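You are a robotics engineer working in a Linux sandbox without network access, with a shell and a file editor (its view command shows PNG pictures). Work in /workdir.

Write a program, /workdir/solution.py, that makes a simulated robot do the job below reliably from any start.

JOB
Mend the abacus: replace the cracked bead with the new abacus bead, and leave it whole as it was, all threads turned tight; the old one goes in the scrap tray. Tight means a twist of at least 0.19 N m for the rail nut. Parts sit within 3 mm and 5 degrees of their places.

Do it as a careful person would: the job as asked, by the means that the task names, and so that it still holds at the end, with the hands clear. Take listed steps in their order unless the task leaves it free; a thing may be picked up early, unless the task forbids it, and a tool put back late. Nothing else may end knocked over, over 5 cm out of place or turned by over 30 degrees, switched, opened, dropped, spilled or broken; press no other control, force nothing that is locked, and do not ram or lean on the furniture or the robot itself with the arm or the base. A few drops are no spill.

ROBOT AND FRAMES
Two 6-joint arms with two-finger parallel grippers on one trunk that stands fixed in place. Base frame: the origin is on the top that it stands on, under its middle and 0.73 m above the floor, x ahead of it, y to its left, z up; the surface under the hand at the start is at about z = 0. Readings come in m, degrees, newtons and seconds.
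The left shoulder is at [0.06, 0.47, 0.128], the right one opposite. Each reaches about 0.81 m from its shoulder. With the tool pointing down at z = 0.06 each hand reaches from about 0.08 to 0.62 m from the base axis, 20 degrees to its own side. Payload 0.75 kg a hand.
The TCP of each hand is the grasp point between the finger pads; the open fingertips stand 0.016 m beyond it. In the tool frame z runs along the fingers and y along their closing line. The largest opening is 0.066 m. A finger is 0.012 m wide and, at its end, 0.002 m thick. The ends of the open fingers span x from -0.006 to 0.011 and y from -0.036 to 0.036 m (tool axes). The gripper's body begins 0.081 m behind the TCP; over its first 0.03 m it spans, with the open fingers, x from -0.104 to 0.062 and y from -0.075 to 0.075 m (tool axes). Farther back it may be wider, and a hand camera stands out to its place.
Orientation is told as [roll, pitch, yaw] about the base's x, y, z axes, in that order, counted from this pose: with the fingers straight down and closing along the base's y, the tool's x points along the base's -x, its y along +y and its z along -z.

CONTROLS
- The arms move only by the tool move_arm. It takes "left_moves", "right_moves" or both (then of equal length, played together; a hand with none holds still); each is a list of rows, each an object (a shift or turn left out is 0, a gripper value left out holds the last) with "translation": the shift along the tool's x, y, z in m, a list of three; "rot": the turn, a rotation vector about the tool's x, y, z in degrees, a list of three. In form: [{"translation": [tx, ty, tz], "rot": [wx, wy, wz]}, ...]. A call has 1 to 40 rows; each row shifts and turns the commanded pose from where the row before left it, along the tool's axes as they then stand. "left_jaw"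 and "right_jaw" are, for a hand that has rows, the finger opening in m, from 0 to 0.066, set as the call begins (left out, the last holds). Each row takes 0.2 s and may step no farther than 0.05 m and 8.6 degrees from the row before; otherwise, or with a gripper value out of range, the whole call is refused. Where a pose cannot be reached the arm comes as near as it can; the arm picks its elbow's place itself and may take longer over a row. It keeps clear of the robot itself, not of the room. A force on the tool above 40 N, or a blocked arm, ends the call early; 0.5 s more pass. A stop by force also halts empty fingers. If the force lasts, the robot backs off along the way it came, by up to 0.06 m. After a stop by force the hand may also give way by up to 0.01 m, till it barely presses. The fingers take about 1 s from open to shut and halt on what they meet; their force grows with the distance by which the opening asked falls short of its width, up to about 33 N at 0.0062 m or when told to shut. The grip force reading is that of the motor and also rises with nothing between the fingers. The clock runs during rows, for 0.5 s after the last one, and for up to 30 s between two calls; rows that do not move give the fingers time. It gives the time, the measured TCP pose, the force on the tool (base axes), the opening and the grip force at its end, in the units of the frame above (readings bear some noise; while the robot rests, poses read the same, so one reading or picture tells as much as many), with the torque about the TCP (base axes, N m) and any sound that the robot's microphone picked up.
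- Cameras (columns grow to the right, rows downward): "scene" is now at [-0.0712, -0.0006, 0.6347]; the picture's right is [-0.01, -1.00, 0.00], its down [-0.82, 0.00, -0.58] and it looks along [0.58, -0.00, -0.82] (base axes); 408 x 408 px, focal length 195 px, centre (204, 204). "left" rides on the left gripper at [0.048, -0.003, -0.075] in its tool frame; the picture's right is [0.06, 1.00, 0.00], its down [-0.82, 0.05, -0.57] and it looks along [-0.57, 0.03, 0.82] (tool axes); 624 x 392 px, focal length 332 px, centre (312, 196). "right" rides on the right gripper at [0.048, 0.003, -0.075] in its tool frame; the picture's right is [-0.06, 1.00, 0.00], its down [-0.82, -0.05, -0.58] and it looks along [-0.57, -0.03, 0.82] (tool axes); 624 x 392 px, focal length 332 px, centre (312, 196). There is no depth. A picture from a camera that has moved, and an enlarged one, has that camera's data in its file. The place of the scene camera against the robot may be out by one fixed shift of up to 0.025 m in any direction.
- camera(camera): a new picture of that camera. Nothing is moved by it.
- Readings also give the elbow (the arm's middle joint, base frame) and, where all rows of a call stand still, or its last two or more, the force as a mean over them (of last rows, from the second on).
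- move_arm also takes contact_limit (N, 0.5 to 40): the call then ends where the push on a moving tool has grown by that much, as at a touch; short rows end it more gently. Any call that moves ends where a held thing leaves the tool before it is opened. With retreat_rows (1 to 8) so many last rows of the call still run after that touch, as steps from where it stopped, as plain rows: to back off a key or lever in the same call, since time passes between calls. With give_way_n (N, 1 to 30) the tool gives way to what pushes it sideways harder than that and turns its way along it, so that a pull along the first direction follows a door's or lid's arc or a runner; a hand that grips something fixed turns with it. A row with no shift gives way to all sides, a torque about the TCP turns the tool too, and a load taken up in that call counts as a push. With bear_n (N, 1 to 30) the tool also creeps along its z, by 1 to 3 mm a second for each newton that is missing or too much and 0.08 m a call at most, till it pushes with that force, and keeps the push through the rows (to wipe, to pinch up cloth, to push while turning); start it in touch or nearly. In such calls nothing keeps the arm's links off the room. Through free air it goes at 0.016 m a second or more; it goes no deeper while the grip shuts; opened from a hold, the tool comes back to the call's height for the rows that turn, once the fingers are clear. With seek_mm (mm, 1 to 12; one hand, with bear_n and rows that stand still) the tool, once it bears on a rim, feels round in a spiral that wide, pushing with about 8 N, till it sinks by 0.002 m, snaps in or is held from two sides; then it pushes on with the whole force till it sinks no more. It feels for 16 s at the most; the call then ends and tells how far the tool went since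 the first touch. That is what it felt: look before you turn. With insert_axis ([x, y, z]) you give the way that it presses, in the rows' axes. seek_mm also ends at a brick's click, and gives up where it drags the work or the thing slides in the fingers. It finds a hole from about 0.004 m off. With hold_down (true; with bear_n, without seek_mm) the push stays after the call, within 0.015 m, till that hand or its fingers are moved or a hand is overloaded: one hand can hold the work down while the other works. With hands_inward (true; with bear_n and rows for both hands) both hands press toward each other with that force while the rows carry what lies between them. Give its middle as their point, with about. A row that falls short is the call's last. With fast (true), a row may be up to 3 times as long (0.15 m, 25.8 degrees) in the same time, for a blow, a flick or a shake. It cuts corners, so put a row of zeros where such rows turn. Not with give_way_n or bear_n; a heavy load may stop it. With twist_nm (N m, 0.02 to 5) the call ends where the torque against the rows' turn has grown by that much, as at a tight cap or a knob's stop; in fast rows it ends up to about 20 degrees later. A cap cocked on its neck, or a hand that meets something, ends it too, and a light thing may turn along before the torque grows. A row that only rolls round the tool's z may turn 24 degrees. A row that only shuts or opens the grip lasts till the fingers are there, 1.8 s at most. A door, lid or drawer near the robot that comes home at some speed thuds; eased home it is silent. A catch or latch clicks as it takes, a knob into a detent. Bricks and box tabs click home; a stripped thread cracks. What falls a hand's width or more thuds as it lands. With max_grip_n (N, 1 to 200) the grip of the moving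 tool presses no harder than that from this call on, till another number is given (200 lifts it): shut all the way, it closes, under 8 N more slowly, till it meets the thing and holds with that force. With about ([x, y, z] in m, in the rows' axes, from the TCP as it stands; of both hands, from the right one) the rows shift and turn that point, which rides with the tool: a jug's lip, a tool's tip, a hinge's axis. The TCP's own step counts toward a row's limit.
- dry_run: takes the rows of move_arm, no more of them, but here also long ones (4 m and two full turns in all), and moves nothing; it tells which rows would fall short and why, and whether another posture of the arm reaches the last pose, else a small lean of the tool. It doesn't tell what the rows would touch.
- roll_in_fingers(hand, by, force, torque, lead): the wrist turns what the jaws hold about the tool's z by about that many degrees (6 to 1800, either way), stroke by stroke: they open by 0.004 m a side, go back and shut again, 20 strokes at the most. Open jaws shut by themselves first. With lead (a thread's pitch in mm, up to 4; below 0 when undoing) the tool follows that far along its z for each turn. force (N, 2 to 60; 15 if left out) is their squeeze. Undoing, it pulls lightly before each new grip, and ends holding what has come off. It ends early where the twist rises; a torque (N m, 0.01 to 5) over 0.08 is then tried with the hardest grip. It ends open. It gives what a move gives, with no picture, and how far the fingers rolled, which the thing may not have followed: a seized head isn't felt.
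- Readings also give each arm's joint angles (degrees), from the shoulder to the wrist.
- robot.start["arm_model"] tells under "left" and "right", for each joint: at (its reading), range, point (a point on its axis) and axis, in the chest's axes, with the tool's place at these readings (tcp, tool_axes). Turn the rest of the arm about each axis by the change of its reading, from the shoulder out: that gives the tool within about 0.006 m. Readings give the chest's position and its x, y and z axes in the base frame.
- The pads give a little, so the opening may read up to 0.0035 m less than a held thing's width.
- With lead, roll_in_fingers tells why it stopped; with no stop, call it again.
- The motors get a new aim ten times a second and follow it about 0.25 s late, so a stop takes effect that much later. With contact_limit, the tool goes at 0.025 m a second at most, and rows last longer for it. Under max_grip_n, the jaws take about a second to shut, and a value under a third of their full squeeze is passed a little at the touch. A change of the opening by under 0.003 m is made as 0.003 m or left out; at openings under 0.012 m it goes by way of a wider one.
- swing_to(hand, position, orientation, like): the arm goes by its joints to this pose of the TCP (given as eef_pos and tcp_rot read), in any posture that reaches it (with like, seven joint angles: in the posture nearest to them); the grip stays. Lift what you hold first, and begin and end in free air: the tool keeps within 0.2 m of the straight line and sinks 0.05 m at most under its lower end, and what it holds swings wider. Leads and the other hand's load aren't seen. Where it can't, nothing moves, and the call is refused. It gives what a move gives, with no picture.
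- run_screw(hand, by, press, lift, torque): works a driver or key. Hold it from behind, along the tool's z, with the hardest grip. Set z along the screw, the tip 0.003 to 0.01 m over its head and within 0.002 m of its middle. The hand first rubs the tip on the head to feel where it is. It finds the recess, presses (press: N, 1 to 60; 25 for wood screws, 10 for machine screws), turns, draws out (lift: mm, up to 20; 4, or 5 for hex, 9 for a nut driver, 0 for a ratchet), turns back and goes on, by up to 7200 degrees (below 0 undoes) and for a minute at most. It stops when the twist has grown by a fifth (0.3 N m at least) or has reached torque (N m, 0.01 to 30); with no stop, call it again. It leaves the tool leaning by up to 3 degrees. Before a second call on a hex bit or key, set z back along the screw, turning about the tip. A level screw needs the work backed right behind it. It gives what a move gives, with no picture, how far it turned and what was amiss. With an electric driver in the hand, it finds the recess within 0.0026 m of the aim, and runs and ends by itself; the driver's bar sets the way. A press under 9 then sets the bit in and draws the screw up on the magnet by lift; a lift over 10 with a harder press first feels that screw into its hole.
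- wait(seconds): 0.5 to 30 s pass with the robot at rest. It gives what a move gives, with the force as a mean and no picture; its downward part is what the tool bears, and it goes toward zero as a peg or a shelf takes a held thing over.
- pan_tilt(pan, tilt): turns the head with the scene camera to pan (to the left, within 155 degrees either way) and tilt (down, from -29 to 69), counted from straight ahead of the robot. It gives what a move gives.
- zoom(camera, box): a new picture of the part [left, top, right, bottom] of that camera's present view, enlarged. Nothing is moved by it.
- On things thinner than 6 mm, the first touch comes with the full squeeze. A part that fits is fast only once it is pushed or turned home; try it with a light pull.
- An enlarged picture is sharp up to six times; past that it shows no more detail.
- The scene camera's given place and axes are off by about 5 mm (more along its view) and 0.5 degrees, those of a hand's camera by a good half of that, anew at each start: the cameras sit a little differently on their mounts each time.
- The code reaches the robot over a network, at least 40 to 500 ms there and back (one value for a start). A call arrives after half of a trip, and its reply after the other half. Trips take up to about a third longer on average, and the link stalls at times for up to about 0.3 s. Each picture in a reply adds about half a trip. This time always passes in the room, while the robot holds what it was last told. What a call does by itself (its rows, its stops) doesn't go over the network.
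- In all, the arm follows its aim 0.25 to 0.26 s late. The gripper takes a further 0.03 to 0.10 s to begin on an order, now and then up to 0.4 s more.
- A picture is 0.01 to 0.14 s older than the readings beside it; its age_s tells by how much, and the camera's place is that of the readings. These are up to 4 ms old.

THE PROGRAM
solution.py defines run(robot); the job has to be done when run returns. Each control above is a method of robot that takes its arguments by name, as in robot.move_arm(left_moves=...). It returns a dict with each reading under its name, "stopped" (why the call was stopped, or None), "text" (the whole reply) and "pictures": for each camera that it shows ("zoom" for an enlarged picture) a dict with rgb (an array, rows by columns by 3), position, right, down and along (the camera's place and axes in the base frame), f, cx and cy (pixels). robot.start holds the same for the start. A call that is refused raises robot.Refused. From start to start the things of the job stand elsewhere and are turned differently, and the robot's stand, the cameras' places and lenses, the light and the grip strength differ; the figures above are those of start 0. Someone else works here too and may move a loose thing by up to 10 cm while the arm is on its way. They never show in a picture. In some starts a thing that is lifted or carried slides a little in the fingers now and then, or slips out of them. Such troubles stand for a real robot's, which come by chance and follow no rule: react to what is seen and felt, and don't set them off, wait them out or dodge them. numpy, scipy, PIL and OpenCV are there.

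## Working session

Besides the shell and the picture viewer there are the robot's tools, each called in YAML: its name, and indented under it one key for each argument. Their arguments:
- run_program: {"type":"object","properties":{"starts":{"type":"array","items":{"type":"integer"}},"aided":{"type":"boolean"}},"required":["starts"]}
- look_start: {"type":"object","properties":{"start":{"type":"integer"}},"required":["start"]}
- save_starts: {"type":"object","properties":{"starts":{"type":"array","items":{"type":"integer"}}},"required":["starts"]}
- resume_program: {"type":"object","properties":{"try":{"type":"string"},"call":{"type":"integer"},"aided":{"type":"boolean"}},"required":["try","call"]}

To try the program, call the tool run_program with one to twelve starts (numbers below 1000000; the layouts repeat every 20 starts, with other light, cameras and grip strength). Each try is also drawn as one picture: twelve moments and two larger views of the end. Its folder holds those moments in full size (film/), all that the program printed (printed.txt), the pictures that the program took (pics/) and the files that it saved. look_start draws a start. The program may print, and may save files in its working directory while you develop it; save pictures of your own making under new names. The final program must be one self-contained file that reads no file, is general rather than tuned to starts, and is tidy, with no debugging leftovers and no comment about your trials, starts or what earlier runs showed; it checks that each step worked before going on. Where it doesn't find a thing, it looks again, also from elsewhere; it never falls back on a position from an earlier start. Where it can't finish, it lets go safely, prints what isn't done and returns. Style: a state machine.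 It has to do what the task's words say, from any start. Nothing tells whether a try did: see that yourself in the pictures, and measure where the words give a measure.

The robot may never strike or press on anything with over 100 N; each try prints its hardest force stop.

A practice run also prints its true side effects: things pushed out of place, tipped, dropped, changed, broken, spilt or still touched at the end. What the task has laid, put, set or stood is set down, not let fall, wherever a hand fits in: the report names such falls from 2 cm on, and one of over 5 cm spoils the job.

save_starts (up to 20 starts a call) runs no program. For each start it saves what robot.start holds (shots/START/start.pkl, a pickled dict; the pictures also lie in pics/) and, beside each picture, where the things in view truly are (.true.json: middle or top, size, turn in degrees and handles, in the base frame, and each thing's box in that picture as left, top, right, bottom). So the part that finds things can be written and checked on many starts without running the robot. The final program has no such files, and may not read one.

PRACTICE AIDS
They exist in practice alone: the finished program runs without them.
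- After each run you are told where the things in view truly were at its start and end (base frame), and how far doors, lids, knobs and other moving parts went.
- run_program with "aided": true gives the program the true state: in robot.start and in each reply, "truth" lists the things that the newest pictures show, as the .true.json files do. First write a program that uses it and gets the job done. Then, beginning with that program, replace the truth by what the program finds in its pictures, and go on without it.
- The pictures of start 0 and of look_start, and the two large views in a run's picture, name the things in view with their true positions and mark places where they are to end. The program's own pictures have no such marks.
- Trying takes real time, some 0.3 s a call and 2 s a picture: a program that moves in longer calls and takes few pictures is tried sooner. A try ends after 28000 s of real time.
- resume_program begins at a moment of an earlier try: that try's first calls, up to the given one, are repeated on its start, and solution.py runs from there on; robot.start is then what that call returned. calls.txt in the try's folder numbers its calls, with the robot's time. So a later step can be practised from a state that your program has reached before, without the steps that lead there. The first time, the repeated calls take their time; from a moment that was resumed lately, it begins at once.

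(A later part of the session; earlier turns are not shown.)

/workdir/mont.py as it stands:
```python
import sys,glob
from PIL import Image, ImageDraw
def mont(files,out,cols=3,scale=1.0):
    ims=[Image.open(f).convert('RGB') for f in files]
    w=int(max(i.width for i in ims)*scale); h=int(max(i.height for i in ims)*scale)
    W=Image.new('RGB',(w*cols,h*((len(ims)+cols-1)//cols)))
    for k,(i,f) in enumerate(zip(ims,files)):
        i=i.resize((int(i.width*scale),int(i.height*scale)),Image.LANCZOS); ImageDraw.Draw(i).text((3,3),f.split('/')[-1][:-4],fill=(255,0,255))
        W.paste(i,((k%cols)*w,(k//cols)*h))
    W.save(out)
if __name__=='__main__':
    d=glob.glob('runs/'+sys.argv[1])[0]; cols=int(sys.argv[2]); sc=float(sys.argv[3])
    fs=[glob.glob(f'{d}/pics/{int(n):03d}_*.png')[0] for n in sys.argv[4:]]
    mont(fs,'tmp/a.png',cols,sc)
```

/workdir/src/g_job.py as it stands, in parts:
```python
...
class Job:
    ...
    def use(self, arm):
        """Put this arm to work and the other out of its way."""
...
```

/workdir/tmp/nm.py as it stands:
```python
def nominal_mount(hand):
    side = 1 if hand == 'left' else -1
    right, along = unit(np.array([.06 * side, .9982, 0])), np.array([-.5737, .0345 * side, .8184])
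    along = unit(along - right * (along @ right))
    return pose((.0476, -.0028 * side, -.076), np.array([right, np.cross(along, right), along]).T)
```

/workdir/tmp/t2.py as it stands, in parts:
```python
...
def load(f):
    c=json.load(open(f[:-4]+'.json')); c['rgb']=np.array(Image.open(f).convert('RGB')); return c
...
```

```bash
cd /workdir; for s in 0 3 4 5 12 14; do echo == $s; grep -E ' TRIAL (seek|slide|peck)' runs/012_start$s/log.txt | awk '{ $2=""; print }' | sed -E 's/ +/ /g; s/\[ /[/g' | cut -c1-215; done
```

```text
== 0
203.3 slide True 8.7s seen -5.9 moved [-0.21 0.05 0.24] [0.27 -0.56 0. ] [-0.2 1.2 4.5] [0.1 -0. -0.6] [0. 0.1 -0.6] [0. 0. -0.6] [0.1 -2.6 -5.5]
224.7 peck True 15.8s seen -5.8 moved [-0.09 0.03 -0.03] [0.19 -0.9 -0.01] [-0.8 -2.2 -1.7] [0.1 0.9 -0.6] [-2. -0.5 -0.9] [1. 0.3 -0.7] [0.8 0.2 -2.6] [-1.5 0.8 -0.9] [0.7 -1.7 -5.5]
241.3 seek True 11.7s seen -5.9 moved [-0.28 -0.02 -0.34] [0.48 -1.5 -0.02] [0.2 -0.5 4.5] [1.5 2. -0.5] [-0.2 -1.7 -6.2] [-0.2 -1.7 -6.2]
260.2 slide True 13.0s seen -5.9 moved [0.04 -0.08 -0.41] [0.1 -0.21 -0. ] [0.8 0.9 3. ] [-0.4 0.6 -1.1] [-1.3 0.1 -1.3] [-0.9 0.5 -1.3] [-0.9 0.4 -1.4] [-0.8 0.4 -1.4] [1.2 0.3 -1.5] [0.7 0. -1.7] [0.6 -0.1 -1.8] [
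292.9 peck False 16.0s seen 1.2 moved [0.34 -0.05 0.35] [0.05 1.26 0.02] [2.6 0.7 3.4] [-2.6 -1.9 -0.8] [0.5 1.9 0.8] [1.7 -1.9 0.2] [-1.5 2.1 -0. ] [0.9 -2.6 -1.9] [-0.3 3.5 1.7]
310.1 seek True 13.7s seen -6.2 moved [-0.33 0.1 -0.48] [0.69 -2.29 -0.04] [-1.2 0.3 3. ] [2.5 0.9 1.2] [-0.3 -1.5 -6.6] [-0.3 -1.5 -6.6]
324.6 slide True 8.6s seen -5.8 moved [-0.05 -0.04 -0.06] [-0. -0.03 -0. ] [-0.5 -0.6 5. ] [0.8 0.7 -0.8] [0.8 0.5 -0.8] [-0.1 -0.4 -0.8] [-0.1 -1.9 -5.7]
356.5 peck False 15.9s seen -0.9 moved [0.11 -0.1 1.16] [0.1 -0.75 -0.01] [-1.6 -1.7 -0.7] [1.6 0.6 0.6] [-2.3 0.4 -1.1] [2.9 -0.8 2.8] [-2.7 0.6 0.5] [3.2 -0.1 3.9] [-2.1 -0.5 0.5]
373.1 seek True 13.5s seen -6.2 moved [-0.25 0.06 -0.68] [0.29 -1.48 -0.02] [0.8 1.4 5.6] [0.9 -0.1 0.2] [-0.7 -2.5 -6.6] [-0.7 -2.4 -6.7]
388.9 slide True 9.5s seen -5.8 moved [0.22 0.01 -0.48] [0.04 -1.26 -0.03] [1.5 1.2 5.5] [-0.6 -1.5 -1.6] [-0.1 -1.2 -2.6] [0.8 -0.8 -2.5] [0.7 0.1 -2.6] [0.9 0.7 -5.4]
401.9 peck True 7.5s seen -6.0 moved [0.19 0. -0.12] [0.05 0.2 0.01] [-0.5 -2.1 -2.1] [-1.1 1.1 -0.8] [-0.3 -2.7 -5.8]
442.7 seek True 24.0s seen -5.6 moved [0.1 -0.04 -1.58] [-0.05 0.2 0. ] [2.3 2. 3.1] [-1.4 -0.6 -0.9] [0.9 1.8 -6.7] [0.9 1.8 -6.7]
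== 3
172.7 slide True 8.4s seen -3.1 moved [0.35 0.1 -0.69] [-0. -0.96 -0. ] [-0.1 -0.2 3.2] [0.5 1.8 -1.5] [0.4 1.6 -1.5] [-0.1 -0.5 -1.9] [-0.4 -2. -2.3] [0.1 -1.4 -3.9]
181.1 peck True 3.4s seen -5.8 moved [0.02 0.04 -0.02] [-0.16 -0.02 0. ] [0.8 -0.7 -5.8]
210.8 seek True 24.7s seen -5.8 moved [-0.17 -0. -2.32] [0.49 -0.51 -0.01] [-1.3 0.8 2.8] [-0.3 1.1 0.1] [4. 1.7 -8. ] [3.9 1.8 -8. ]
233.4 slide True 5.7s seen -3.2 moved [0.18 0.05 -0.45] [-0.02 -1.17 0.01] [0.4 -1.1 2.9] [0.4 -0.1 -3.5]
241.6 peck True 3.5s seen -4.7 moved [0.19 0.09 -0.49] [-0.11 -1.18 0.01] [-0.3 -0.1 -4.9]
271.0 seek True 24.5s seen -6.0 moved [0.3 -0. -1.86] [0.44 -0.67 -0. ] [-1.3 -0.2 2.4] [-0.2 0.1 -2.7] [4.3 1.1 -7.6] [4.3 1.3 -7.6]
353.1 slide True 8.5s seen -3.2 moved [0.23 0.02 -0.32] [-0.22 -0.21 0.01] [0.1 0.3 4.4] [2.4 2.6 -0.5] [2.4 2.4 -0.4] [-0.1 0.6 -1.3] [0.2 -0.6 -3.2]
363.9 peck True 5.6s seen -5.9 moved [0.1 -0.06 -0.07] [0.18 0.07 -0. ] [3. 3. -0.5] [1. -0.2 -5.5]
394.5 seek True 14.5s seen -5.8 moved [0.09 -0.11 -0.59] [0.53 -0.74 -0.02] [0.2 0.6 4.3] [4.1 3.3 -1. ] [0.6 -1. -6.2] [0.6 -0.8 -6.2]
435.3 slide True 4.0s seen -5.9 moved [0.39 0.1 -0.42] [-0.23 0.14 0. ] [0.3 0.8 3.5] [0. -0.8 -6. ]
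452.8 peck True 3.2s seen -6.0 moved [0.19 0.04 -0.19] [-0.18 0.08 0.01] [0.8 -0.2 -5.9]
492.3 seek True 24.2s seen -6.1 moved [0.2 0.01 -1.68] [0.18 -0.4 -0. ] [0.7 0.8 4.3] [0.1 -0.2 -2.5] [3.9 0.1 -7.8] [3.9 0.3 -7.8]
518.5 slide True 11.9s seen -4.1 moved [0.02 -0.03 0.18] [0.3 0.38 0.01] [-0.3 -0.5 2.8] [5.2 3.5 -0.6] [5.3 3.5 -0.6] [5.2 3.3 -0.5] [1.6 2.7 -0.6] [0.1 1.8 -0.5] [-1.5 1. -0.6] [-1.7 0.8 -0.6] [0.2 -1.7 -2.4] [0.1
528.9 peck True 5.5s seen -6.0 moved [0.06 0.02 0.03] [0.06 0.31 0.01] [4.4 3.4 -0.5] [0.4 -0.4 -5.7]
569.9 seek True 23.6s seen -6.0 moved [-0.04 -0.02 -0.64] [0.33 -0.33 -0.01] [-1.9 -0.6 3.7] [4.8 2.1 -0.7] [3.2 0.4 -5.9] [3.3 0.5 -5.9]
== 4
172.8 slide True 5.0s seen -5.9 moved [-0.05 -0.03 0.15] [-0.11 0.06 0. ] [-0.4 0.6 3.7] [-0.2 0.1 -2.8] [-0.1 -0.2 -5.5]
181.5 peck True 3.3s seen -4.8 moved [0.17 0.02 -0.19] [-0.07 0.15 -0. ] [0.3 0.6 -4.7]
209.6 seek True 23.1s seen -5.9 moved [-0.03 0.03 -1.24] [0.09 -0.58 0. ] [-0.7 -0.6 4.9] [-0.5 -0.2 2.2] [1. -1.6 -7.2] [1. -1.8 -7.2]
232.0 slide True 4.8s seen -6.0 moved [0.21 0.03 -0.13] [-0.23 0.38 0. ] [0.2 0. 3.9] [-0.1 -0. -6.1]
242.8 peck True 5.3s seen -5.9 moved [0.15 -0.02 -0.08] [-0.11 0.39 -0. ] [2.3 -4.6 -1. ] [-0.2 0.2 -6. ]
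276.1 seek False 17.9s seen -1.4 moved [0. 0.03 -0.04] [-0.07 -0.1 0. ] [-0.1 -0.7 4.6] [1.6 -3.5 -1. ] [0.2 4.5 -1.3] [0.3 4.5 -1.3]
286.3 slide True 5.9s seen -6.0 moved [0.1 -0.03 -0.1 ] [-0.08 0.03 0. ] [0.8 -0.5 3.1] [-0.5 -0.2 -5.5]
295.3 peck True 3.3s seen -4.8 moved [-0.1 0.03 0.12] [-0.04 -0.24 0. ] [0.3 0.3 -4.1]
324.8 seek True 23.6s seen -5.9 moved [-0.3 -0. -1.08] [0.22 -0.84 0. ] [0.4 0.2 2.8] [0.4 0.5 -2.2] [-0.6 -2.7 -6.6] [-0.6 -2.7 -6.6]
345.6 slide True 5.8s seen -5.9 moved [0.2 -0.05 -0.14] [0.09 0.44 0. ] [0.7 0.3 4. ] [-1.1 0.2 -1.6] [-0.2 0.7 -5.9]
354.8 peck True 3.5s seen -4.5 moved [0.28 -0.04 -0.33] [-0.05 0.27 0. ] [-0.1 0.5 -4.7]
383.9 seek True 23.7s seen -6.2 moved [0.42 -0.02 -1.7 ] [0.13 -0.09 -0. ] [-0.2 -0.6 4.3] [0.2 1.1 -4.9] [-1.2 1.6 -7.8] [-1.2 1.5 -7.8]
406.2 slide True 4.0s seen -4.5 moved [0.4 -0.04 -0.42] [0.2 0.65 0.01] [0.2 0.3 4.7] [-0.7 -0.2 -4.6]
415.4 peck True 3.3s seen -5.6 moved [-0.07 -0.05 0.08] [0.04 0.07 0. ] [-0. -0.7 -5.4]
445.2 seek True 24.4s seen -5.8 moved [-0.15 -0.05 -1.47] [0.31 -0.53 -0.01] [0.3 0.4 3.8] [-0.1 -0.5 -5.9] [1.1 -4. -6.8] [1. -4. -6.8]
== 5
== 12
228.3 slide True 6.1s seen -4.7 moved [0.07 0.01 -0.13] [-0.02 -0.41 -0. ] [0.5 -0.2 2.6] [-1.4 -0. -5.2]
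241.4 peck True 6.3s seen -3.3 moved [0.12 -0.01 -0.21] [-0. -0.47 -0. ] [-0.5 0.8 -2.3] [-0.7 -0.6 -3.5]
273.7 seek True 25.3s seen -6.2 moved [-0.02 -0.01 -1.48] [-0.34 0.33 0.01] [-0. 0.3 4. ] [-1.1 0.5 -2.3] [-2.5 -2.4 -7.6] [-2.4 -2.5 -7.6]
304.3 slide True 7.5s seen -4.2 moved [0.25 0. -0.49] [-0.11 -1.27 0. ] [-1.4 -0.5 5.5] [-1.2 -0.3 -4.9]
315.2 peck True 4.0s seen -4.7 moved [0.09 -0.01 -0.22] [-0.15 -0.69 0. ] [-0.9 0.1 -4.9]
347.8 seek True 26.4s seen -6.2 moved [-0.08 -0.03 -1.86] [-0.32 0.06 0. ] [0.2 0.7 5.5] [-1.3 -0.3 -1.4] [0.2 1.1 -8. ] [0.5 1.1 -8. ]
== 14
155.9 slide True 7.9s seen -3.2 moved [0.08 -0.03 -0.15] [0.37 -0.15 -0. ] [0.2 0.8 4.6] [1.7 1.3 -0.8] [-0.1 -1. -0.7] [0.1 -0.8 -0.7] [0.5 -0.7 -1.2] [-0.1 -0.1 -1.8] [0.1 -0.3 -2. ] [-0.5 -0.3 -3.4]
170.4 peck True 9.2s seen -4.5 moved [0.16 -0. -0.22] [0.16 -0.02 0. ] [2.3 1.1 -1.7] [-0.5 0.8 -1.7] [1. -1.9 -2.5] [-0.4 -0.4 -4.9]
197.6 seek True 22.3s seen -6.0 moved [-0.68 0.02 -0.49] [0.26 -0.75 -0.02] [0.3 0.5 3.9] [0. 0.8 1.5] [-2.2 0.2 -6.6] [-2.2 0.5 -6.6]
214.6 slide True 10.2s seen -5.8 moved [0.19 -0.02 -0.21] [-0.02 0.26 0.01] [-0.7 0.7 4.4] [0.2 0.7 -1.6] [0.3 0.5 -1.6] [0.3 0.4 -1.6] [0.3 0.4 -1.6] [0.1 -0. -1.8] [-0. -0.1 -1.8] [-0.5 -1.5 -6.6]
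222.6 peck True 3.3s seen -2.9 moved [0.17 -0.03 -0.21] [-0.04 0.14 0. ] [-0.7 0.1 -3.4]
244.7 seek True 17.3s seen -6.1 moved [0.05 -0.01 -0.23] [0.19 -0.82 -0.02] [0.9 0.3 4.4] [-0. 1.2 -0.2] [-0.5 -4.3 -6.5] [-0.4 -4.2 -6.5]
260.3 slide True 9.4s seen -3.5 moved [-0.08 0.01 0.07] [0.01 -0.27 -0.01] [0.9 0.3 2.7] [-0.2 1. -1.1] [-0.1 0.9 -1.2] [0.1 0.4 -1.1] [0.2 -0.9 -1. ] [0.3 -1.2 -1. ] [-0.1 -0.1 -1.6] [-0.6 -0.6 -2. ] [0.2 -0.5 -3.6
272.7 peck True 7.1s seen -4.8 moved [-0.11 0. 0.12] [0.02 -0.16 -0. ] [-0.4 1.9 -1.1] [2.1 -2.4 -1.4] [0. -0.2 -4.7]
300.1 seek True 22.5s seen -5.9 moved [-0.11 0.05 -1.38] [0.39 -0.88 -0.01] [0.3 0.5 4.5] [0.5 -1.1 1.1] [-0.5 0.3 -7.5] [-0.6 0.7 -7.4]
320.2 slide True 3.7s seen -3.5 moved [-0.05 -0.01 0.05] [-0.1 -0.13 -0. ] [0.4 0.4 2.8] [-0.8 1. -3.7]
330.3 peck True 5.2s seen -6.1 moved [-0.1 -0.01 -0. ] [-0.02 -0.44 0. ] [-0.9 4. -1.2] [-0. -1.1 -6.4]
349.3 seek True 13.6s seen -6.2 moved [0. -0.01 -0.23] [0.26 -0.72 0.01] [0.3 -0. 4.6] [-0.6 3.2 -1.3] [-0.3 -3.2 -6.4] [-0.3 -3.2 -6.4]
365.7 slide True 10.2s seen -2.9 moved [0.02 -0.02 -0.05] [0.11 -0.2 0. ] [-0.2 -0.2 2.8] [0.7 1.4 -1.4] [-0.8 -0.3 -1.8] [-1. -0.6 -2.1] [0.5 -0.4 -2.4] [0.4 0.1 -2.7] [0.2 0.1 -2.8] [-0.1 0.2 -3.2]
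376.2 peck True 5.1s seen -4.4 moved [0.01 -0.03 -0. ] [0.1 -0.06 0. ] [0.8 -0.3 -2.3] [-0.4 0. -4.5]
401.4 seek True 19.9s seen -6.2 moved [-0.39 -0.02 -0.12] [0.2 -1.34 -0. ] [0.4 -0.8 4.3] [1.6 0.1 1.1] [0.3 1.6 -6.5] [0.4 1.6 -6.5]
```

```bash
cd /workdir; for s in 4 14; do echo == $s; grep -E 'CURVE|ROLL|SOUND' runs/012_start$s/log.txt | sed -E 's/ +/ /g' | cut -c1-900; done; for s in 0 3 5 12; do grep -E 'CURVE first' runs/012_start$s/log.txt | sed -E 's/ +/ /g' | cut -c1-400; done; grep -h SEEK runs/012_start4/log.txt | head -2 | cut -c1-400
```

```text
== 4
 50.0 CURVE free -32:0.01/0.6 -27:0.03/0.3 -23:0.04/0.5
 52.8 CURVE free -27:-0.09/-0.2 -31:-0.06/-0.2 -34:-0.05/-0.5
 68.4 CURVE first undo -33:0.09/0.7 -30:0.08/0.6 -27:0.10/0.7 -23:0.09/0.4 -21:0.07/0.8 -18:0.08/0.7 -15:0.06/0.7 -12:0.07/0.8 -9:0.06/0.8 -6:0.06/0.5 -3:0.08/0.5 1:0.07/0.5 4:0.08/0.4 7:0.05/0.5
 570.8 ROLL 14s [1.9 0.79 0.24] [ 0.05 0.18 16.96] the twist at the wrist rose to the torque asked for fingers rolled: 30.0 strokes: 2 stopped: the twist at the wrist rose to the torque asked for ['stopped', 'text', 'time_s', 'left_eef_pos', 'left_tcp_rot', 'left_force', 'left_mean force', 'left_moment', 'left_width', 'left_gripper_force', 'left_joint angles', 'left_elbow', 'right_eef_pos', 'right_tcp_rot', 'right_force', 'right_mean force', 'right_moment', 'right_width', 'right_gripper_force', 'right_joint angles', 'right_elbow', 'chest position', 'chest axes', 'head pan, tilt', 'fingers rolled', 'strokes', 'truth', 'pictures']
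 591.8 CURVE undo 19:0.25/1.1 23:0.10/0.8 26:0.07/0.4 29:0.11/0.4 32:0.17/0.4 34:0.15/0.8 37:0.25/1.0 40:0.36/1.2 43:0.26/1.0 47:0.28/0.8 49:0.22/0.9 53:0.14/0.6 55:0.14/0.9 59:0.15/0.6
 619.4 CURVE on 56:-0.11/-0.7 52:-0.22/-0.7 48:-0.28/-0.9 44:-0.31/-0.9 40:-0.32/-1.1 36:-0.38/-1.0 33:-0.44/-1.4 29:-0.50/-1.3 25:-0.52/-1.3 21:-0.47/-1.3 17:-0.47/-1.4 13:-0.47/-1.5 8:-0.30/-1.0 4:-0.16/-0.4 0:-0.28/-0.8 -4:-0.31/-1.0 -7:-0.44/-1.3 -12:-0.51/-1.2 -15:-0.58/-1.5 -19:-0.65/-1.7 -23:-0.73/-1.8 -27:-0.77/-1.9 -31:-0.85/-1.9 -34:-0.93/-2.3 -40:0.06/-0.4 -44:-0.10/-0.7 -48:-0.29/-0.7 -49:-0.04/-3.7 -52:-0.03/-4.5 -56:-0.02/-4.3
== 14
 36.1 CURVE free -25:0.00/0.2 -21:0.03/0.5 -17:0.04/0.2
 38.5 CURVE free -20:-0.02/-0.7 -24:-0.02/-0.4 -28:-0.03/-0.8
 53.1 CURVE first undo -26:0.07/0.4 -23:0.10/0.2 -21:0.07/0.5 -17:0.14/0.3 -15:0.09/0.7 -12:0.04/0.4 -8:0.09/0.4 -6:0.09/0.7 -2:0.06/0.3 1:0.04/0.4 4:0.06/-0.0 7:0.07/0.4 9:0.07/0.6 13:0.05/0.1
 516.5 ROLL 13s [ 0.49 0. -0.69] [ -0.21 0.24 -26.1 ] the twist at the wrist rose to the torque asked for fingers rolled: 8.0 strokes: 2 stopped: the twist at the wrist rose to the torque asked for ['stopped', 'text', 'time_s', 'left_eef_pos', 'left_tcp_rot', 'left_force', 'left_mean force', 'left_moment', 'left_width', 'left_gripper_force', 'left_joint angles', 'left_elbow', 'right_eef_pos', 'right_tcp_rot', 'right_force', 'right_mean force', 'right_moment', 'right_width', 'right_gripper_force', 'right_joint angles', 'right_elbow', 'chest position', 'chest axes', 'head pan, tilt', 'fingers rolled', 'strokes', 'truth', 'pictures']
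 533.2 CURVE undo 22:0.27/0.8 25:0.24/1.0 28:0.22/0.6 31:0.08/0.4 34:0.01/0.4 37:0.11/0.4 40:0.17/0.8 43:0.30/0.8 46:0.32/0.9 49:0.30/0.6 52:0.24/0.7 55:0.18/0.6 58:0.19/0.4 61:0.14/0.8
 558.5 CURVE on 58:-0.16/-0.7 55:-0.23/-0.9 51:-0.31/-1.1 47:-0.39/-1.2 43:-0.36/-1.4 39:-0.43/-1.1 35:-0.50/-1.3 31:-0.50/-1.3 27:-0.45/-1.2 23:-0.48/-0.9 19:-0.41/-1.2 15:-0.24/-0.9 11:-0.23/-1.0 6:-0.26/-0.7 3:-0.30/-1.2 -1:-0.42/-1.1 -6:-0.39/-0.8 -9:-0.47/-1.3 -14:-0.28/-0.8 -18:-0.00/-0.1 -22:-0.04/-0.3 -26:-0.07/-0.3 -30:-0.12/-0.3 -34:-0.32/-0.8 -38:0.05/-0.2 -42:-0.01/-0.5 -46:-0.04/-0.1 -50:-0.08/-0.3 -54:-0.09/-0.5 -58:-0.01/-0.3
 61.5 CURVE first undo -31:0.08/0.4 -28:0.13/0.5 -25:0.08/0.3 -22:0.06/0.5 -19:0.07/0.5 -16:0.10/0.5 -13:0.06/0.5 -10:0.07/0.6 -7:0.08/0.5 -4:0.10/0.5 -1:0.05/0.2 2:0.08/0.4 5:0.07/0.5 8:0.04/0.3
 51.1 CURVE first undo -13:0.12/0.3 -11:0.08/0.6 -7:0.06/0.4 -4:0.08/0.6 -1:0.06/0.5 2:0.07/0.5 5:0.05/0.5 8:0.05/0.3 11:0.08/0.3 13:0.04/0.6 17:0.06/0.3 19:0.10/0.6 23:0.05/0.3 26:0.06/0.4
 51.0 CURVE first undo -33:0.11/0.6 -30:0.08/0.5 -27:0.12/0.7 -24:0.07/0.6 -21:0.09/0.4 -18:0.09/0.5 -15:0.05/0.5 -12:0.06/0.7 -10:0.06/0.8 -6:0.07/0.5 -3:0.07/0.4 -0:0.08/0.4 3:0.06/0.4 5:0.03/0.8
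 80.0 CURVE first undo -29:0.09/-0.7 -32:0.10/-0.6 -35:0.12/-0.6 -39:0.09/-0.3 -42:0.10/-0.5 -45:0.08/-0.5 -47:0.05/-0.6 -51:0.05/-0.4 -54:0.09/-0.4 -56:0.06/-0.6 -60:0.02/-0.3 -62:0.08/-0.7 -65:0.02/-0.7 -68:0.06/-0.6
 208.4    SEEK left joints allow a turn about the tool's z of: [50.0, -290.0] the left tool went since the first touch: [0.0012, 0.0015, -0.001]
 274.9    SEEK left joints allow a turn about the tool's z of: [50.0, -290.0] the left tool went since the first touch: [-0.0087, -0.001, -0.0003]
```

```bash
cd /workdir; for s in 0 3 5 12; do echo == $s; grep -E '^ *[0-9.]+ [A-Z]|STOP|stud|on_frame' runs/012_start$s/log.txt | grep -vE 'CURVE|TRIAL (s|p)' | sed -E 's/ +/ /g; s/array//g' | cut -c1-130 | tail -16; done
```

```text
== 0
 447.7 UNSCREW far rail nut left
 447.7 stud [ 0.01 -1.19 5.54]
 456.2 on_frame (([ 96.24, -1.08, 168.31]), ([168.31, 168.31])) belief [ 95.9 -0.98 168.83]
 464.6 STOP stopped in row 6 (left hand): the held thing left the tool; the commanded pose is now the measured one w 0.0
 464.6 RECOVER far rail nut left
 470.8 UNSCREW far rail nut left
 475.1 stud [-0.03 -0.59 5.6 ]
 479.9 stud [ 0.01 -0.77 5.16]
 488.7 on_frame (([ 96.15, -1.44, 167.65]), ([167.65, 167.65])) belief [ 93.68 1.27 173.82]
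 502.3 stud [-0.25 -1.11 5.47]
 508.2 on_frame (([ 96.85, -0.96, 171.52]), ([171.52, 171.52])) belief [ 96.86 -0.19 171.83]
 523.2 stud None
 523.2 SEARCH far rail nut left
 530.8 stud None
 560.7 FINISH far rail nut right
 563.7 REPORT far rail nut right
== 3
 465.3 on_frame (([ 95.73, -0.86, 174. ]), ([174., 174.])) belief [ 95.83 -0.75 173.81]
 492.3 on_frame (([ 96.39, -0.63, 167.85]), ([167.85, 167.85])) belief [ 99.41 0.59 168.1 ]
 494.3 on_frame (([ 96.65, -0.36, 168.51]), ([168.51, 168.51])) belief [ 99.63 1.46 168.66]
 497.0 UNSCREW far rail nut left
 497.0 stud [1.45 0.23 5.4 ]
 503.6 on_frame (([101.46, 4.73, 176.66]), ([176.66, 176.66])) belief [100.06 2.74 176.32]
 518.5 on_frame (([ 96.15, -0.98, 169.85]), ([169.85, 169.85])) belief [ 95.5 -2.4 169.67]
 520.5 on_frame (([ 99.42, 0.8 , 176.79]), ([176.79, 176.79])) belief [ 99.08 0.29 176.65]
 528.9 on_frame (([ 96.34, -0.54, 167.99]), ([167.99, 167.99])) belief [ 96.19 -0.07 168.55]
 531.3 on_frame (([ 96.69, -0.48, 169.41]), ([169.41, 169.41])) belief [ 96.51 1.16 169.95]
 534.4 UNSCREW far rail nut left
 534.4 stud [ 0.49 -0.74 4.99]
 543.2 on_frame (([ 99.3 , 0.8 , 174.77]), ([174.77, 174.77])) belief [ 99.19 0.82 175.11]
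 569.9 on_frame (([ 96.4 , -0.67, 167.97]), ([167.97, 167.97])) belief [ 98.68 0.43 168.4 ]
 575.9 stud None
 580.1 Traceback (most recent call last):
== 5
 86.0 stud [ 0.12 -0.33 1.76]
 98.8 stud [-0.03 -0.4 2.39]
 111.4 stud [-0.03 -0.72 3.04]
 124.3 stud [-0.02 -0.64 3.8 ]
 136.9 stud [ 0.08 -0.49 4.78]
 150.2 stud [-0.21 -0.85 5.16]
 161.6 stud [-0.27 -0.76 5.3 ]
 168.0 on_frame (([ 96.23, 0.32, 169.08]), ([169.08, 169.08])) belief [ 96.5 0.23 169.14]
 179.3 STOP stopped in row 12 (left hand): the held thing left the tool; the commanded pose is now the measured one w 0.0
 179.3 RECOVER far rail nut left
 185.4 UNSCREW far rail nut left
 194.0 stud None
 194.0 SEARCH far rail nut left
 201.1 stud None
 211.1 FINISH far rail nut left
 217.9 REPORT far rail nut left
== 12
 317.7 on_frame (([ 97.46, -2.13, 174.04]), ([174.04, 174.04])) belief [ 97.63 -1.98 174.05]
 347.8 on_frame (([ 95.89, -0.66, 167.75]), ([167.75, 167.75])) belief [ 97.87 0.25 168.07]
 350.4 on_frame (([ 96.48, -0.39, 169.5 ]), ([169.5, 169.5])) belief [ 99.09 -0.1 169.86]
 355.4 UNSCREW far rail nut right
 355.4 stud [-0.32 -0.2 5.31]
 366.3 on_frame (([ 96.63, -0.74, 170.22]), ([170.22, 170.22])) belief [ 96.94 -2.76 170.46]
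 386.2 stud [ 0.17 -0.8 5.01]
 392.5 on_frame (([ 96.95, -0.7 , 170.05]), ([170.05, 170.05])) belief [ 97.77 -1.66 170.55]
 404.3 STOP stopped in row 1 (right hand): the arm was blocked (hand on something outside); the commanded pose is now the measured
 404.3 RECOVER far rail nut right
 411.0 UNSCREW far rail nut right
 419.4 stud None
 419.4 SEARCH far rail nut right
 422.6 stud None
 444.7 FINISH far rail nut right
 448.0 REPORT far rail nut right
```

```bash
cd /workdir; awk '$1>=150 && $1<=202' runs/012_start5/log.txt | sed -E 's/ +/ /g; s/array//g' | cut -c1-130 | grep -v 'fit v.*n1[0-9][0-9]'; ls runs/012_start5/v*.jpg | tail -12 | tr '\n' ' '; grep -B1 -E 'stud None' runs/012_start{0,3,12}/log.txt | grep fit | cut -c1-100
```

```text
 150.2 sight True [327.11 152.52] 269.74
 150.2 fit v024 n7 0.84 109 [-0.19 -0.85 0.38] [ 0. 0.18 -0. ]
 150.2 stud [-0.21 -0.85 5.16]
 153.4 settle True 3.2s [-1.16 1.12 -2.35] -> [-0.29 -0.48 0.21] [1.22 0.48 0.01]
 154.4 grip 0 (200,) w 0.0231
 161.6 sight True [327.05 152.7 ] 269.75
 161.6 fit v025 n7 0.88 120 [-0.21 -0.75 0.14] [-0.02 0.4 -0. ]
 161.6 stud [-0.27 -0.76 5.3 ]
 165.2 settle True 3.6s [-2.33 -0.44 1.47] -> [-0.76 -0.01 -0.3 ] [1.52 0.48 0.13]
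 166.7 grip 0 () w 0.0231
 168.0 line [327. 57. 195.] miss [ 0.09 -1.27 -1.85] [-0.1 0.11 -0.27]
 168.0 fit v026 n7 0.90 77 [ 2.92 0.25 -10.23] [-0.48 0.3 -0. ]
 168.0 gauge True [-2.87 0.18 10.23] [0.48 0.3 0. ]
 168.0 on_frame (([ 96.23, 0.32, 169.08]), ([169.08, 169.08])) belief [ 96.5 0.23 169.14]
 170.0 line [327. 57. 187.] miss [ -0.24 0.22 -10.18] [ 1.08 0.74 -0.16]
 171.2 grip 0.039 () w 0.0384
 174.7 settle False 3.5s [ 0.13 -0.17 -6.74] -> [-0.88 1.04 -0.32] [ 1.41 0.8 -0.08]
 175.9 grip 0 (200,) w 0.0228
 179.3 STOP stopped in row 12 (left hand): the held thing left the tool; the commanded pose is now the measured one w 0.0
 179.3 RECOVER far rail nut left
 183.1 grip 0.039 () w 0.039
 184.5 line [326. 55. 222.] miss [ 0.67 -2.01 -7.85] [ 0.83 0.6 -0.07]
 185.4 set_aim [0. 0. 0. 0. 0. 0.]
 185.4 UNSCREW far rail nut left
 194.0 travel left [327. 57. 211.] yaw 180 lean 0 top 230 miss [0.81 0.28 2.52]
 194.0 sight True [327.31 152.78] 269.75
 194.0 fit v027 n7 0.26 28 [-5.06 3.14 -4.06] [-0.02 -0.21 -0. ]
 194.0 stud None
 194.0 SEARCH far rail nut left
 201.1 travel left [295. 58. 269.] yaw -0 lean 6 top 269 miss [ 0.02 -0.2 -2.39]
 201.1 sight True [326.74 152.96] 269.78
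 201.1 fit v028 n7 0.18 13 [-5.13 1.89 3.19] [ 0.01 -0.16 -0. ]
 201.1 stud None
runs/012_start5/v021.jpg runs/012_start5/v022.jpg runs/012_start5/v023.jpg runs/012_start5/v024.jpg runs/012_start5/v025.jpg runs/012_start5/v026.jpg runs/012_start5/v027.jpg runs/012_start5/v028.jpg runs/012_start5/v029.jpg runs/012_start5/v030.jpg runs/012_start5/v031.jpg runs/012_start5/v032.jpg runs/012_start0/log.txt- 523.2       fit v075 n7 0.09 12 [-1.6  -2.31  1.  ] [ 0.24 -0.05  0.  ]
runs/012_start0/log.txt- 530.8       fit v076 n7 0.06 4 [ 2.81 -1.13 -2.15] [ 0.03  0.09 -0.  ]
runs/012_start3/log.txt- 575.9       fit v096 n7 0.05 5 [-0.06 -0.53  0.93] [-0.02 -0.   -0.  ]
runs/012_start12/log.txt- 419.4       fit v053 n7 0.05 5 [ 0.32 -0.94  1.55] [ 0.06 -0.02 -0.  ]
runs/012_start12/log.txt- 422.6       fit v054 n7 0.07 5 [ 0.56 -0.66  0.57] [ 0.06  0.   -0.  ]
```

```bash
cd /workdir; python3 -c "
from mont import mont
mont(['runs/012_start5/v%03d.jpg'%k for k in (25,26,27,28)]+['runs/012_start0/v%03d.jpg'%k for k in (73,74,75,76)]+['runs/012_start3/v096.jpg','runs/012_start12/v052.jpg','runs/012_start12/v053.jpg','runs/012_start12/v054.jpg'],'tmp/a.png',3,.8)"; awk '$1>=380 && $1<=420' runs/012_start12/log.txt | sed -E 's/ +/ /g; s/array//g' | cut -c1-130 | grep -v 'fit v'
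```

```text
 381.5 grip 0 (200,) w 0.0232
 386.2 grip 0.037 () w 0.0369
 386.2 sight True [242.3 46.19] 268.86
 386.2 stud [ 0.17 -0.8 5.01]
 389.4 settle True 3.2s [-3.66 1. 0.63] -> [0.57 0.37 0.86] [ 0.75 -0.76 -0.88]
 390.9 grip 0 () w 0.0228
 392.5 line [236. -50. 193.] miss [1.1 0.58 5.98] [ 0.3 -0.3 0.1]
 392.5 gauge True [ 2.77 -0.08 -0.92] [ 0.46 1.05 -0. ]
 392.5 on_frame (([ 96.95, -0.7 , 170.05]), ([170.05, 170.05])) belief [ 97.77 -1.66 170.55]
 395.0 line [236. -50. 185.] miss [0.28 0.15 0.3 ] [-0.1 0.09 -0.3 ]
 397.1 grip 0.039 () w 0.0388
 404.3 STOP stopped in row 1 (right hand): the arm was blocked (hand on something outside); the commanded pose is now the measured
 404.3 RECOVER far rail nut right
 408.2 grip 0.039 () w 0.0376
 409.9 line [210. -38. 216.] miss [-5.72 2.77 -9.67] [-0.29 0.68 0.73]
 411.0 set_aim [0. 0. 0. 0. 0. 0.]
 411.0 UNSCREW far rail nut right
 419.4 travel right [240. -50. 211.] yaw 179 lean 0 top 226 miss [1. 0.5 0.73]
 419.4 sight True [243.08 44.9 ] 269.13
 419.4 stud None
 419.4 SEARCH far rail nut right
```

View /workdir/tmp/a.png

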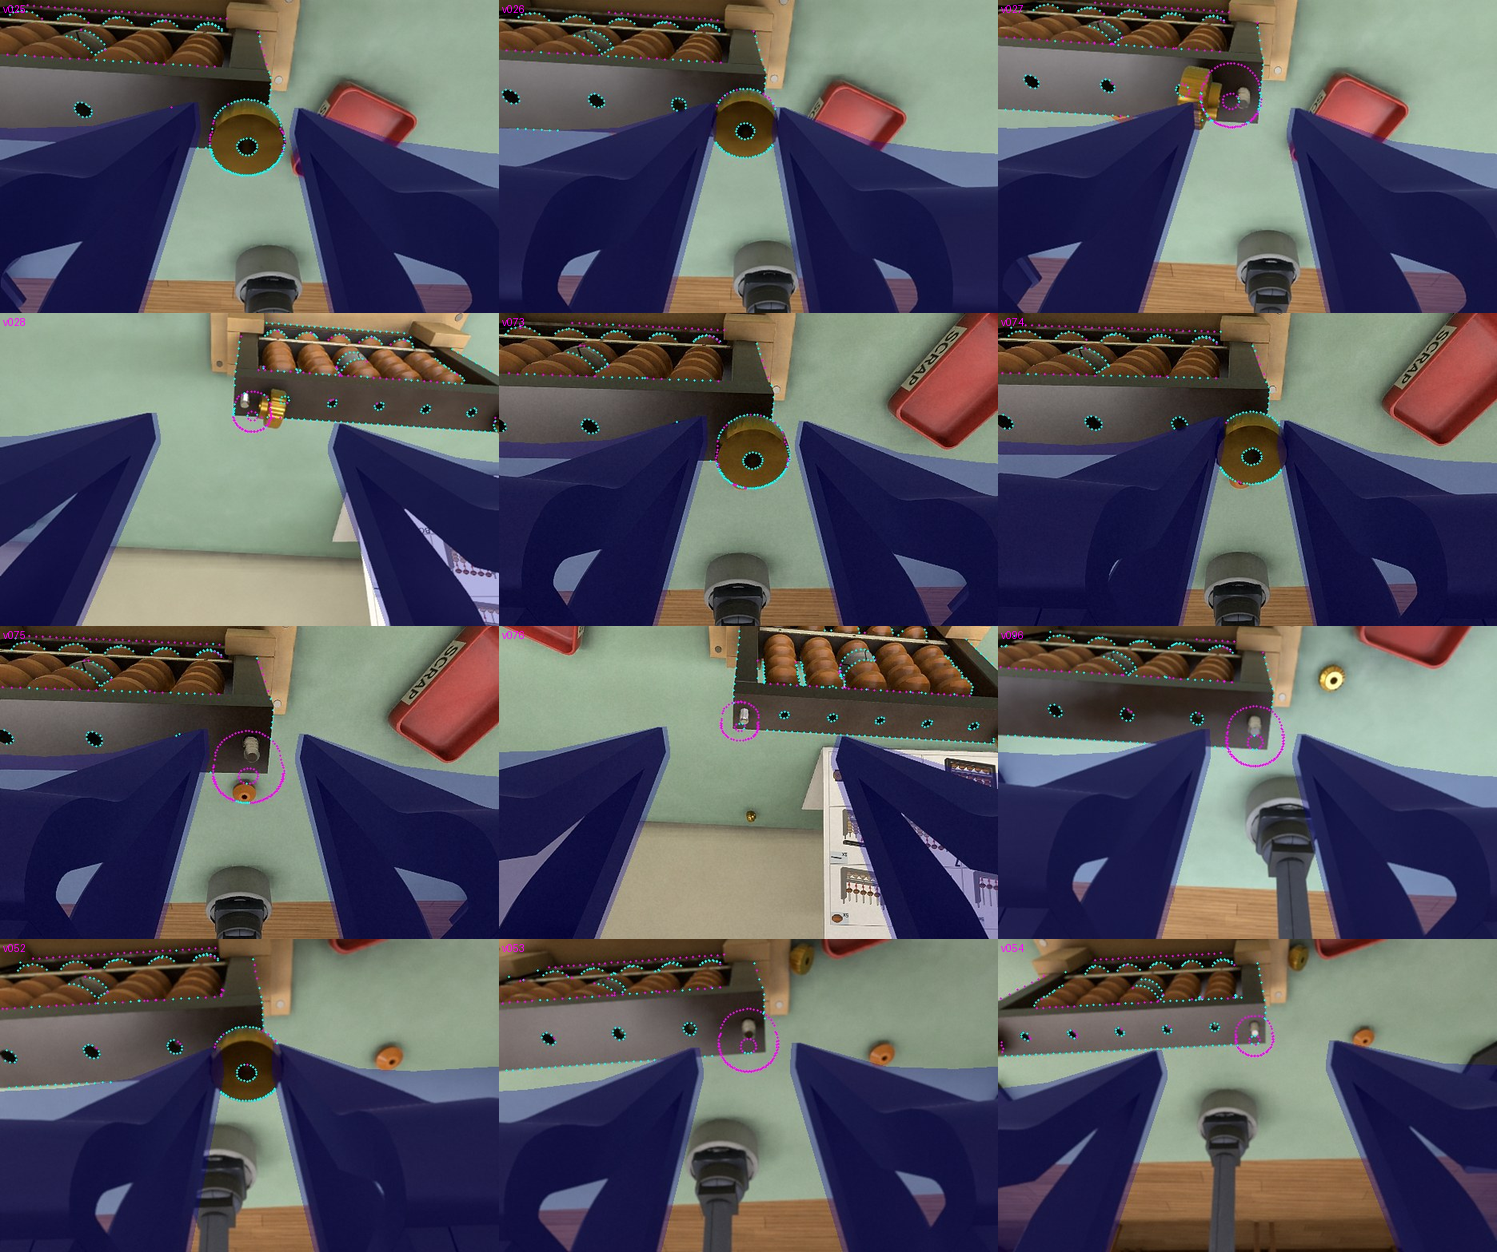

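```bash
cd /workdir; awk '$1>=442 && $1<=524' runs/012_start0/log.txt | sed -E 's/ +/ /g; s/array//g' | cut -c1-120 | grep -vE 'fit v|sight'; echo; for s in 0 3 4 12 14; do grep -E 'gauge' runs/012_start$s/log.txt | tr -d '[]' | awk -v s=$s '{ if ($6>2.5||$6<-3||$4>3||$4<-3) printf "s%s t%s %s %s %s; ", s,$1,$4,$5,$6 }'; echo; done | cut -c1-700
```

```text
 442.7 gauge True [ 0.08 -0.04 -0.5 ] [0.36 0.24 0. ]
 442.7 on_frame (([ 95.97, -1.02, 168.44]), ([168.44, 168.44])) belief [ 96.79 2.15 168.63]
 442.7 TRIAL seek True 24.0s seen -5.6 moved [ 0.1 -0.04 -1.58] [-0.05 0.2 0. ] [2.3 2. 3.1] [-1.4 -0.6 -0.9] [ 0.9 1.8 
 444.7 line [336. 5. 194.] miss [ 0.24 -0.17 8.01] [-1.04 -0.45 -0.18]
 444.7 gauge True [-0.56 0.01 -0.4 ] [ 0.75 -1.01 -0. ]
 444.7 on_frame (([ 96.32, -1.34, 167.98]), ([167.98, 167.98])) belief [ 96.42 1.54 168.23]
 446.6 line [336. 5. 186.] miss [ 0.32 -0.23 0.15] [ 0.03 0.08 -0.16]
 447.7 grip 0.039 () w 0.0389
 447.7 UNSCREW far rail nut left
 447.7 stud [ 0.01 -1.19 5.54]
 453.7 settle False 6.0s [-12.83 -5.3 4.2 ] -> [ 0.39 -1.85 -3.73] [-0.18 -0.42 0.12]
 455.0 grip 0 () w 0.0226
 456.2 line [333. 6. 196.] miss [ 0.14 -0.13 8.07] [-0.67 -0.3 -0.03]
 456.2 gauge True [-1.43 0. 1.01] [ 0.53 -0.47 0. ]
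 456.2 on_frame (([ 96.24, -1.08, 168.31]), ([168.31, 168.31])) belief [ 95.9 -0.98 168.83]
 458.2 line [333. 6. 188.] miss [ 0.14 -0.03 0.28] [ 0.21 0.22 -0.12]
 459.2 grip 0.039 () w 0.0389
 461.3 settle True 2.1s [0.47 1.96 5.52] -> [-0.57 -0.54 -0.33] [-0.39 0.06 -0.52]
 462.4 grip 0 (200,) w 0.0226
 464.6 STOP stopped in row 6 (left hand): the held thing left the tool; the commanded pose is now the measured one w 0.0
 464.6 RECOVER far rail nut left
 468.4 grip 0.039 () w 0.0383
 469.9 line [366. 26. 215.] miss [12.51 3.16 -9.93] [ 0.63 -0.88 1.4 ]
 470.8 set_aim [0. 0. 0. 0. 0. 0.]
 470.8 UNSCREW far rail nut left
 475.1 travel left [336. 6. 211.] yaw -180 lean 4 top 224 miss [-0.08 -2. 3.98]
 475.1 stud [-0.03 -0.59 5.6 ]
 478.4 settle True 3.3s [-0.67 -2.91 4.47] -> [ 1.14 -0.22 -3.7 ] [-0.17 0.04 0.22]
 479.9 line [335. 6. 186.] miss [-0.03 -0.62 0.3 ] [ 0.08 -0.24 0.03]
 479.9 stud [ 0.01 -0.77 5.16]
 486.1 settle False 6.2s [-3.17 -0.66 0.17] -> [-0.38 0.31 3.58] [ 0.36 -0.97 0.6 ]
 487.2 grip 0 () w 0.0244
 488.7 line [334. 6. 189.] miss [-2.81 -2.7 1.53] [-0.54 -0.1 -0.37]
 488.7 gauge True [-2.49 0.1 -4.02] [ 0.28 -1.93 0. ]
 488.7 on_frame (([ 96.15, -1.44, 167.65]), ([167.65, 167.65])) belief [ 93.68 1.27 173.82]
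 491.1 line [334. 6. 181.] miss [ 1.39 -0.88 -0.9 ] [0.2 0.12 0.05]
 492.1 grip 0.039 () w 0.0394
 493.9 settle True 1.8s [1.61 0.68 3.1 ] -> [-0.44 0.46 -0.15] [0.71 0.01 0.57]
 495.1 grip 0 (200,) w 0.0244
 502.3 stud [-0.25 -1.11 5.47]
 505.6 settle True 3.3s [-1.96 0.29 3.25] -> [-0.52 -0.23 0.03] [ 0.24 -0.83 1.04]
 506.9 grip 0 () w 0.0241
 508.2 line [334. 5. 193.] miss [-0.65 -0.07 4.26] [-0.25 -0.01 -0.04]
 508.2 gauge True [-1.96 0.06 -0.76] [ 0.36 -0.23 0. ]
 508.2 on_frame (([ 96.85, -0.96, 171.52]), ([171.52, 171.52])) belief [ 96.86 -0.19 171.83]
 509.7 line [334. 5. 185.] miss [-1.6 1.9 -5.37] [ 1.01 0.6 -0.09]
 510.8 grip 0.039 () w 0.0389
 514.4 settle False 3.6s [-2.21 4.07 -2.13] -> [ 0.83 -1.38 -3.54] [ 0.11 -0.58 1.04]
 515.7 grip 0 (200,) w 0.0
 523.2 stud None
 523.2 SEARCH far rail nut left

s0 t273.7 -1.28 0.06 -3.31; s0 t276.9 -1.16 -0.02 -3.44; s0 t292.9 -0.82 -0.08 -3.09; s0 t310.1 -1.38 0.04 -3.28; s0 t312.3 -1.09 -0.14 -3.52; s0 t316.0 -0.92 -0.19 -3.65; s0 t324.6 -0.97 -0.23 -3.71; s0 t326.5 -0.95 -0.28 -3.77; s0 t488.7 -2.49 0.1 -4.02; 
```

```bash
cd /workdir; for d in runs/011_* runs/012_*; do echo $d $(stat -c %y $d/v001.jpg | cut -c12-19) $(stat -c %y $d/log.txt | cut -c12-19) $(stat -c %y $d/film.png | cut -c12-19) $(tail -1 $d/log.txt | awk '{print $1}') $(ls $d/v*.jpg | wc -l); done
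```

```text
runs/011_start0 09:00:18 09:23:23 00:00:00 544.5 88
runs/011_start14 09:00:17 10:04:15 00:00:00 1434.2 212
runs/011_start4 09:00:18 09:45:56 00:00:00 1035.2 135
runs/011_start6 09:00:17 09:47:39 00:00:00 1023.5 140
runs/012_start0 10:15:10 10:46:52 00:00:00 563.7 82
runs/012_start12 10:15:37 10:38:53 00:00:00 448.0 59
runs/012_start14 10:15:31 10:51:06 00:00:00 565.0 80
runs/012_start3 10:15:05 10:51:42 00:00:00 96
runs/012_start4 10:15:10 10:54:18 00:00:00 628.4 88
runs/012_start5 10:15:03 10:25:42 00:00:00 217.9 32
```

```bash
cd /workdir; cat tmp/t2.py | head -40; python3 -c "
import pickle,numpy as np
s=pickle.load(open('shots/0/start.pkl','rb'));np.set_printoptions(precision=4,suppress=True)
for h in ('left','right'):
  m=s['arm_model'][h];print(m['range']);print(np.array(m['axis']));print(np.array(m['point']))"; grep -B8 'STOP.*force' runs/012_start0/log.txt | sed -E 's/ +/ /g; s/array//g' | cut -c1-120
```

```text
import pickle,glob,json,time,sys
exec(''.join(open(f).read() for f in sorted(glob.glob('src/[a-g]_*.py')))+open('tmp/nm.py').read())
from PIL import Image
np.set_printoptions(precision=3,suppress=True,linewidth=200)
def load(f):
    c=json.load(open(f[:-4]+'.json')); c['rgb']=np.array(Image.open(f).convert('RGB')); return c
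def tile(ims,cols,out='tmp/a.png',sc=1):
    ims=[cv2.resize(np.ascontiguousarray(i),None,fx=sc,fy=sc,interpolation=cv2.INTER_AREA) for i in ims]
    h=max(i.shape[0] for i in ims); w=max(i.shape[1] for i in ims); W=np.zeros((h*((len(ims)+cols-1)//cols),w*cols,3),np.uint8)
    for k,i in enumerate(ims): W[k//cols*h:k//cols*h+i.shape[0],k%cols*w:k%cols*w+i.shape[1]]=i
    Image.fromarray(W).save(out)
[[-175.0, 175.0], [-104.0, 70.0], [0.0, 0.0], [2.0, 178.0], [-175.0, 175.0], [-105.0, 126.0], [-175.0, 175.0]]
[[ 0.      0.     -1.    ]
 [ 0.7653  0.6437  0.    ]
 [ 0.      0.      0.    ]
 [ 0.7653  0.6437  0.    ]
 [-0.6385  0.7591 -0.1268]
 [ 0.7654  0.6435 -0.0017]
 [ 0.0149 -0.0152  0.9998]]
[[ 0.06    0.47   -0.048 ]
 [ 0.06    0.47    0.    ]
 [ 0.06    0.47    0.    ]
 [ 0.1169  0.4024  0.2928]
 [ 0.2446  0.2506  0.3182]
 [ 0.3084  0.1747  0.3309]
 [ 0.3069  0.1762  0.2262]]
[[-175.0, 175.0], [-104.0, 70.0], [0.0, 0.0], [2.0, 178.0], [-175.0, 175.0], [-105.0, 126.0], [-175.0, 175.0]]
[[ 0.      0.      1.    ]
 [-0.8858  0.464   0.    ]
 [ 0.      0.      0.    ]
 [-0.8858  0.464   0.    ]
 [ 0.4353  0.8311  0.346 ]
 [-0.886   0.4637  0.001 ]
 [-0.0122 -0.0212 -0.9997]]
[[ 0.06   -0.47   -0.048 ]
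 [ 0.06   -0.47    0.    ]
 [ 0.06   -0.47    0.    ]
 [ 0.1559 -0.2868  0.2254]
 [ 0.243  -0.1206  0.2946]
 [ 0.2865 -0.0375  0.3292]
 [ 0.2853 -0.0397  0.2245]]
 42.0 CURVE free -30:0.01/0.4 -26:0.02/0.5 -22:0.04/0.3
 44.6 CURVE free -25:0.01/-0.2 -29:-0.05/-0.5 -33:-0.02/-0.3
 48.1 settle True 3.5s [-1.34 1.28 4.17] -> [ 0.01 -0.8 -0.84] [-0.45 -0.57 0.33]
 49.2 grip 0 () w 0.0244
 61.5 CURVE first undo -31:0.08/0.4 -28:0.13/0.5 -25:0.08/0.3 -22:0.06/0.5 -19:0.07/0.5 -16:0.10/0.5 -13:0.06/0.5 -10:0.
 62.6 grip 0.037 () w 0.0374
 68.4 settle False 3.9s [-1.14 0.48 -1. ] -> [ 0.32 -0.22 2.34] [-0.59 -0.89 0.12]
 69.7 grip 0 (200,) w 0.0244
 76.2 STOP stopped in row 13 (left hand): the force on the tool passed its limit at 53 N (the readings are from after th
```

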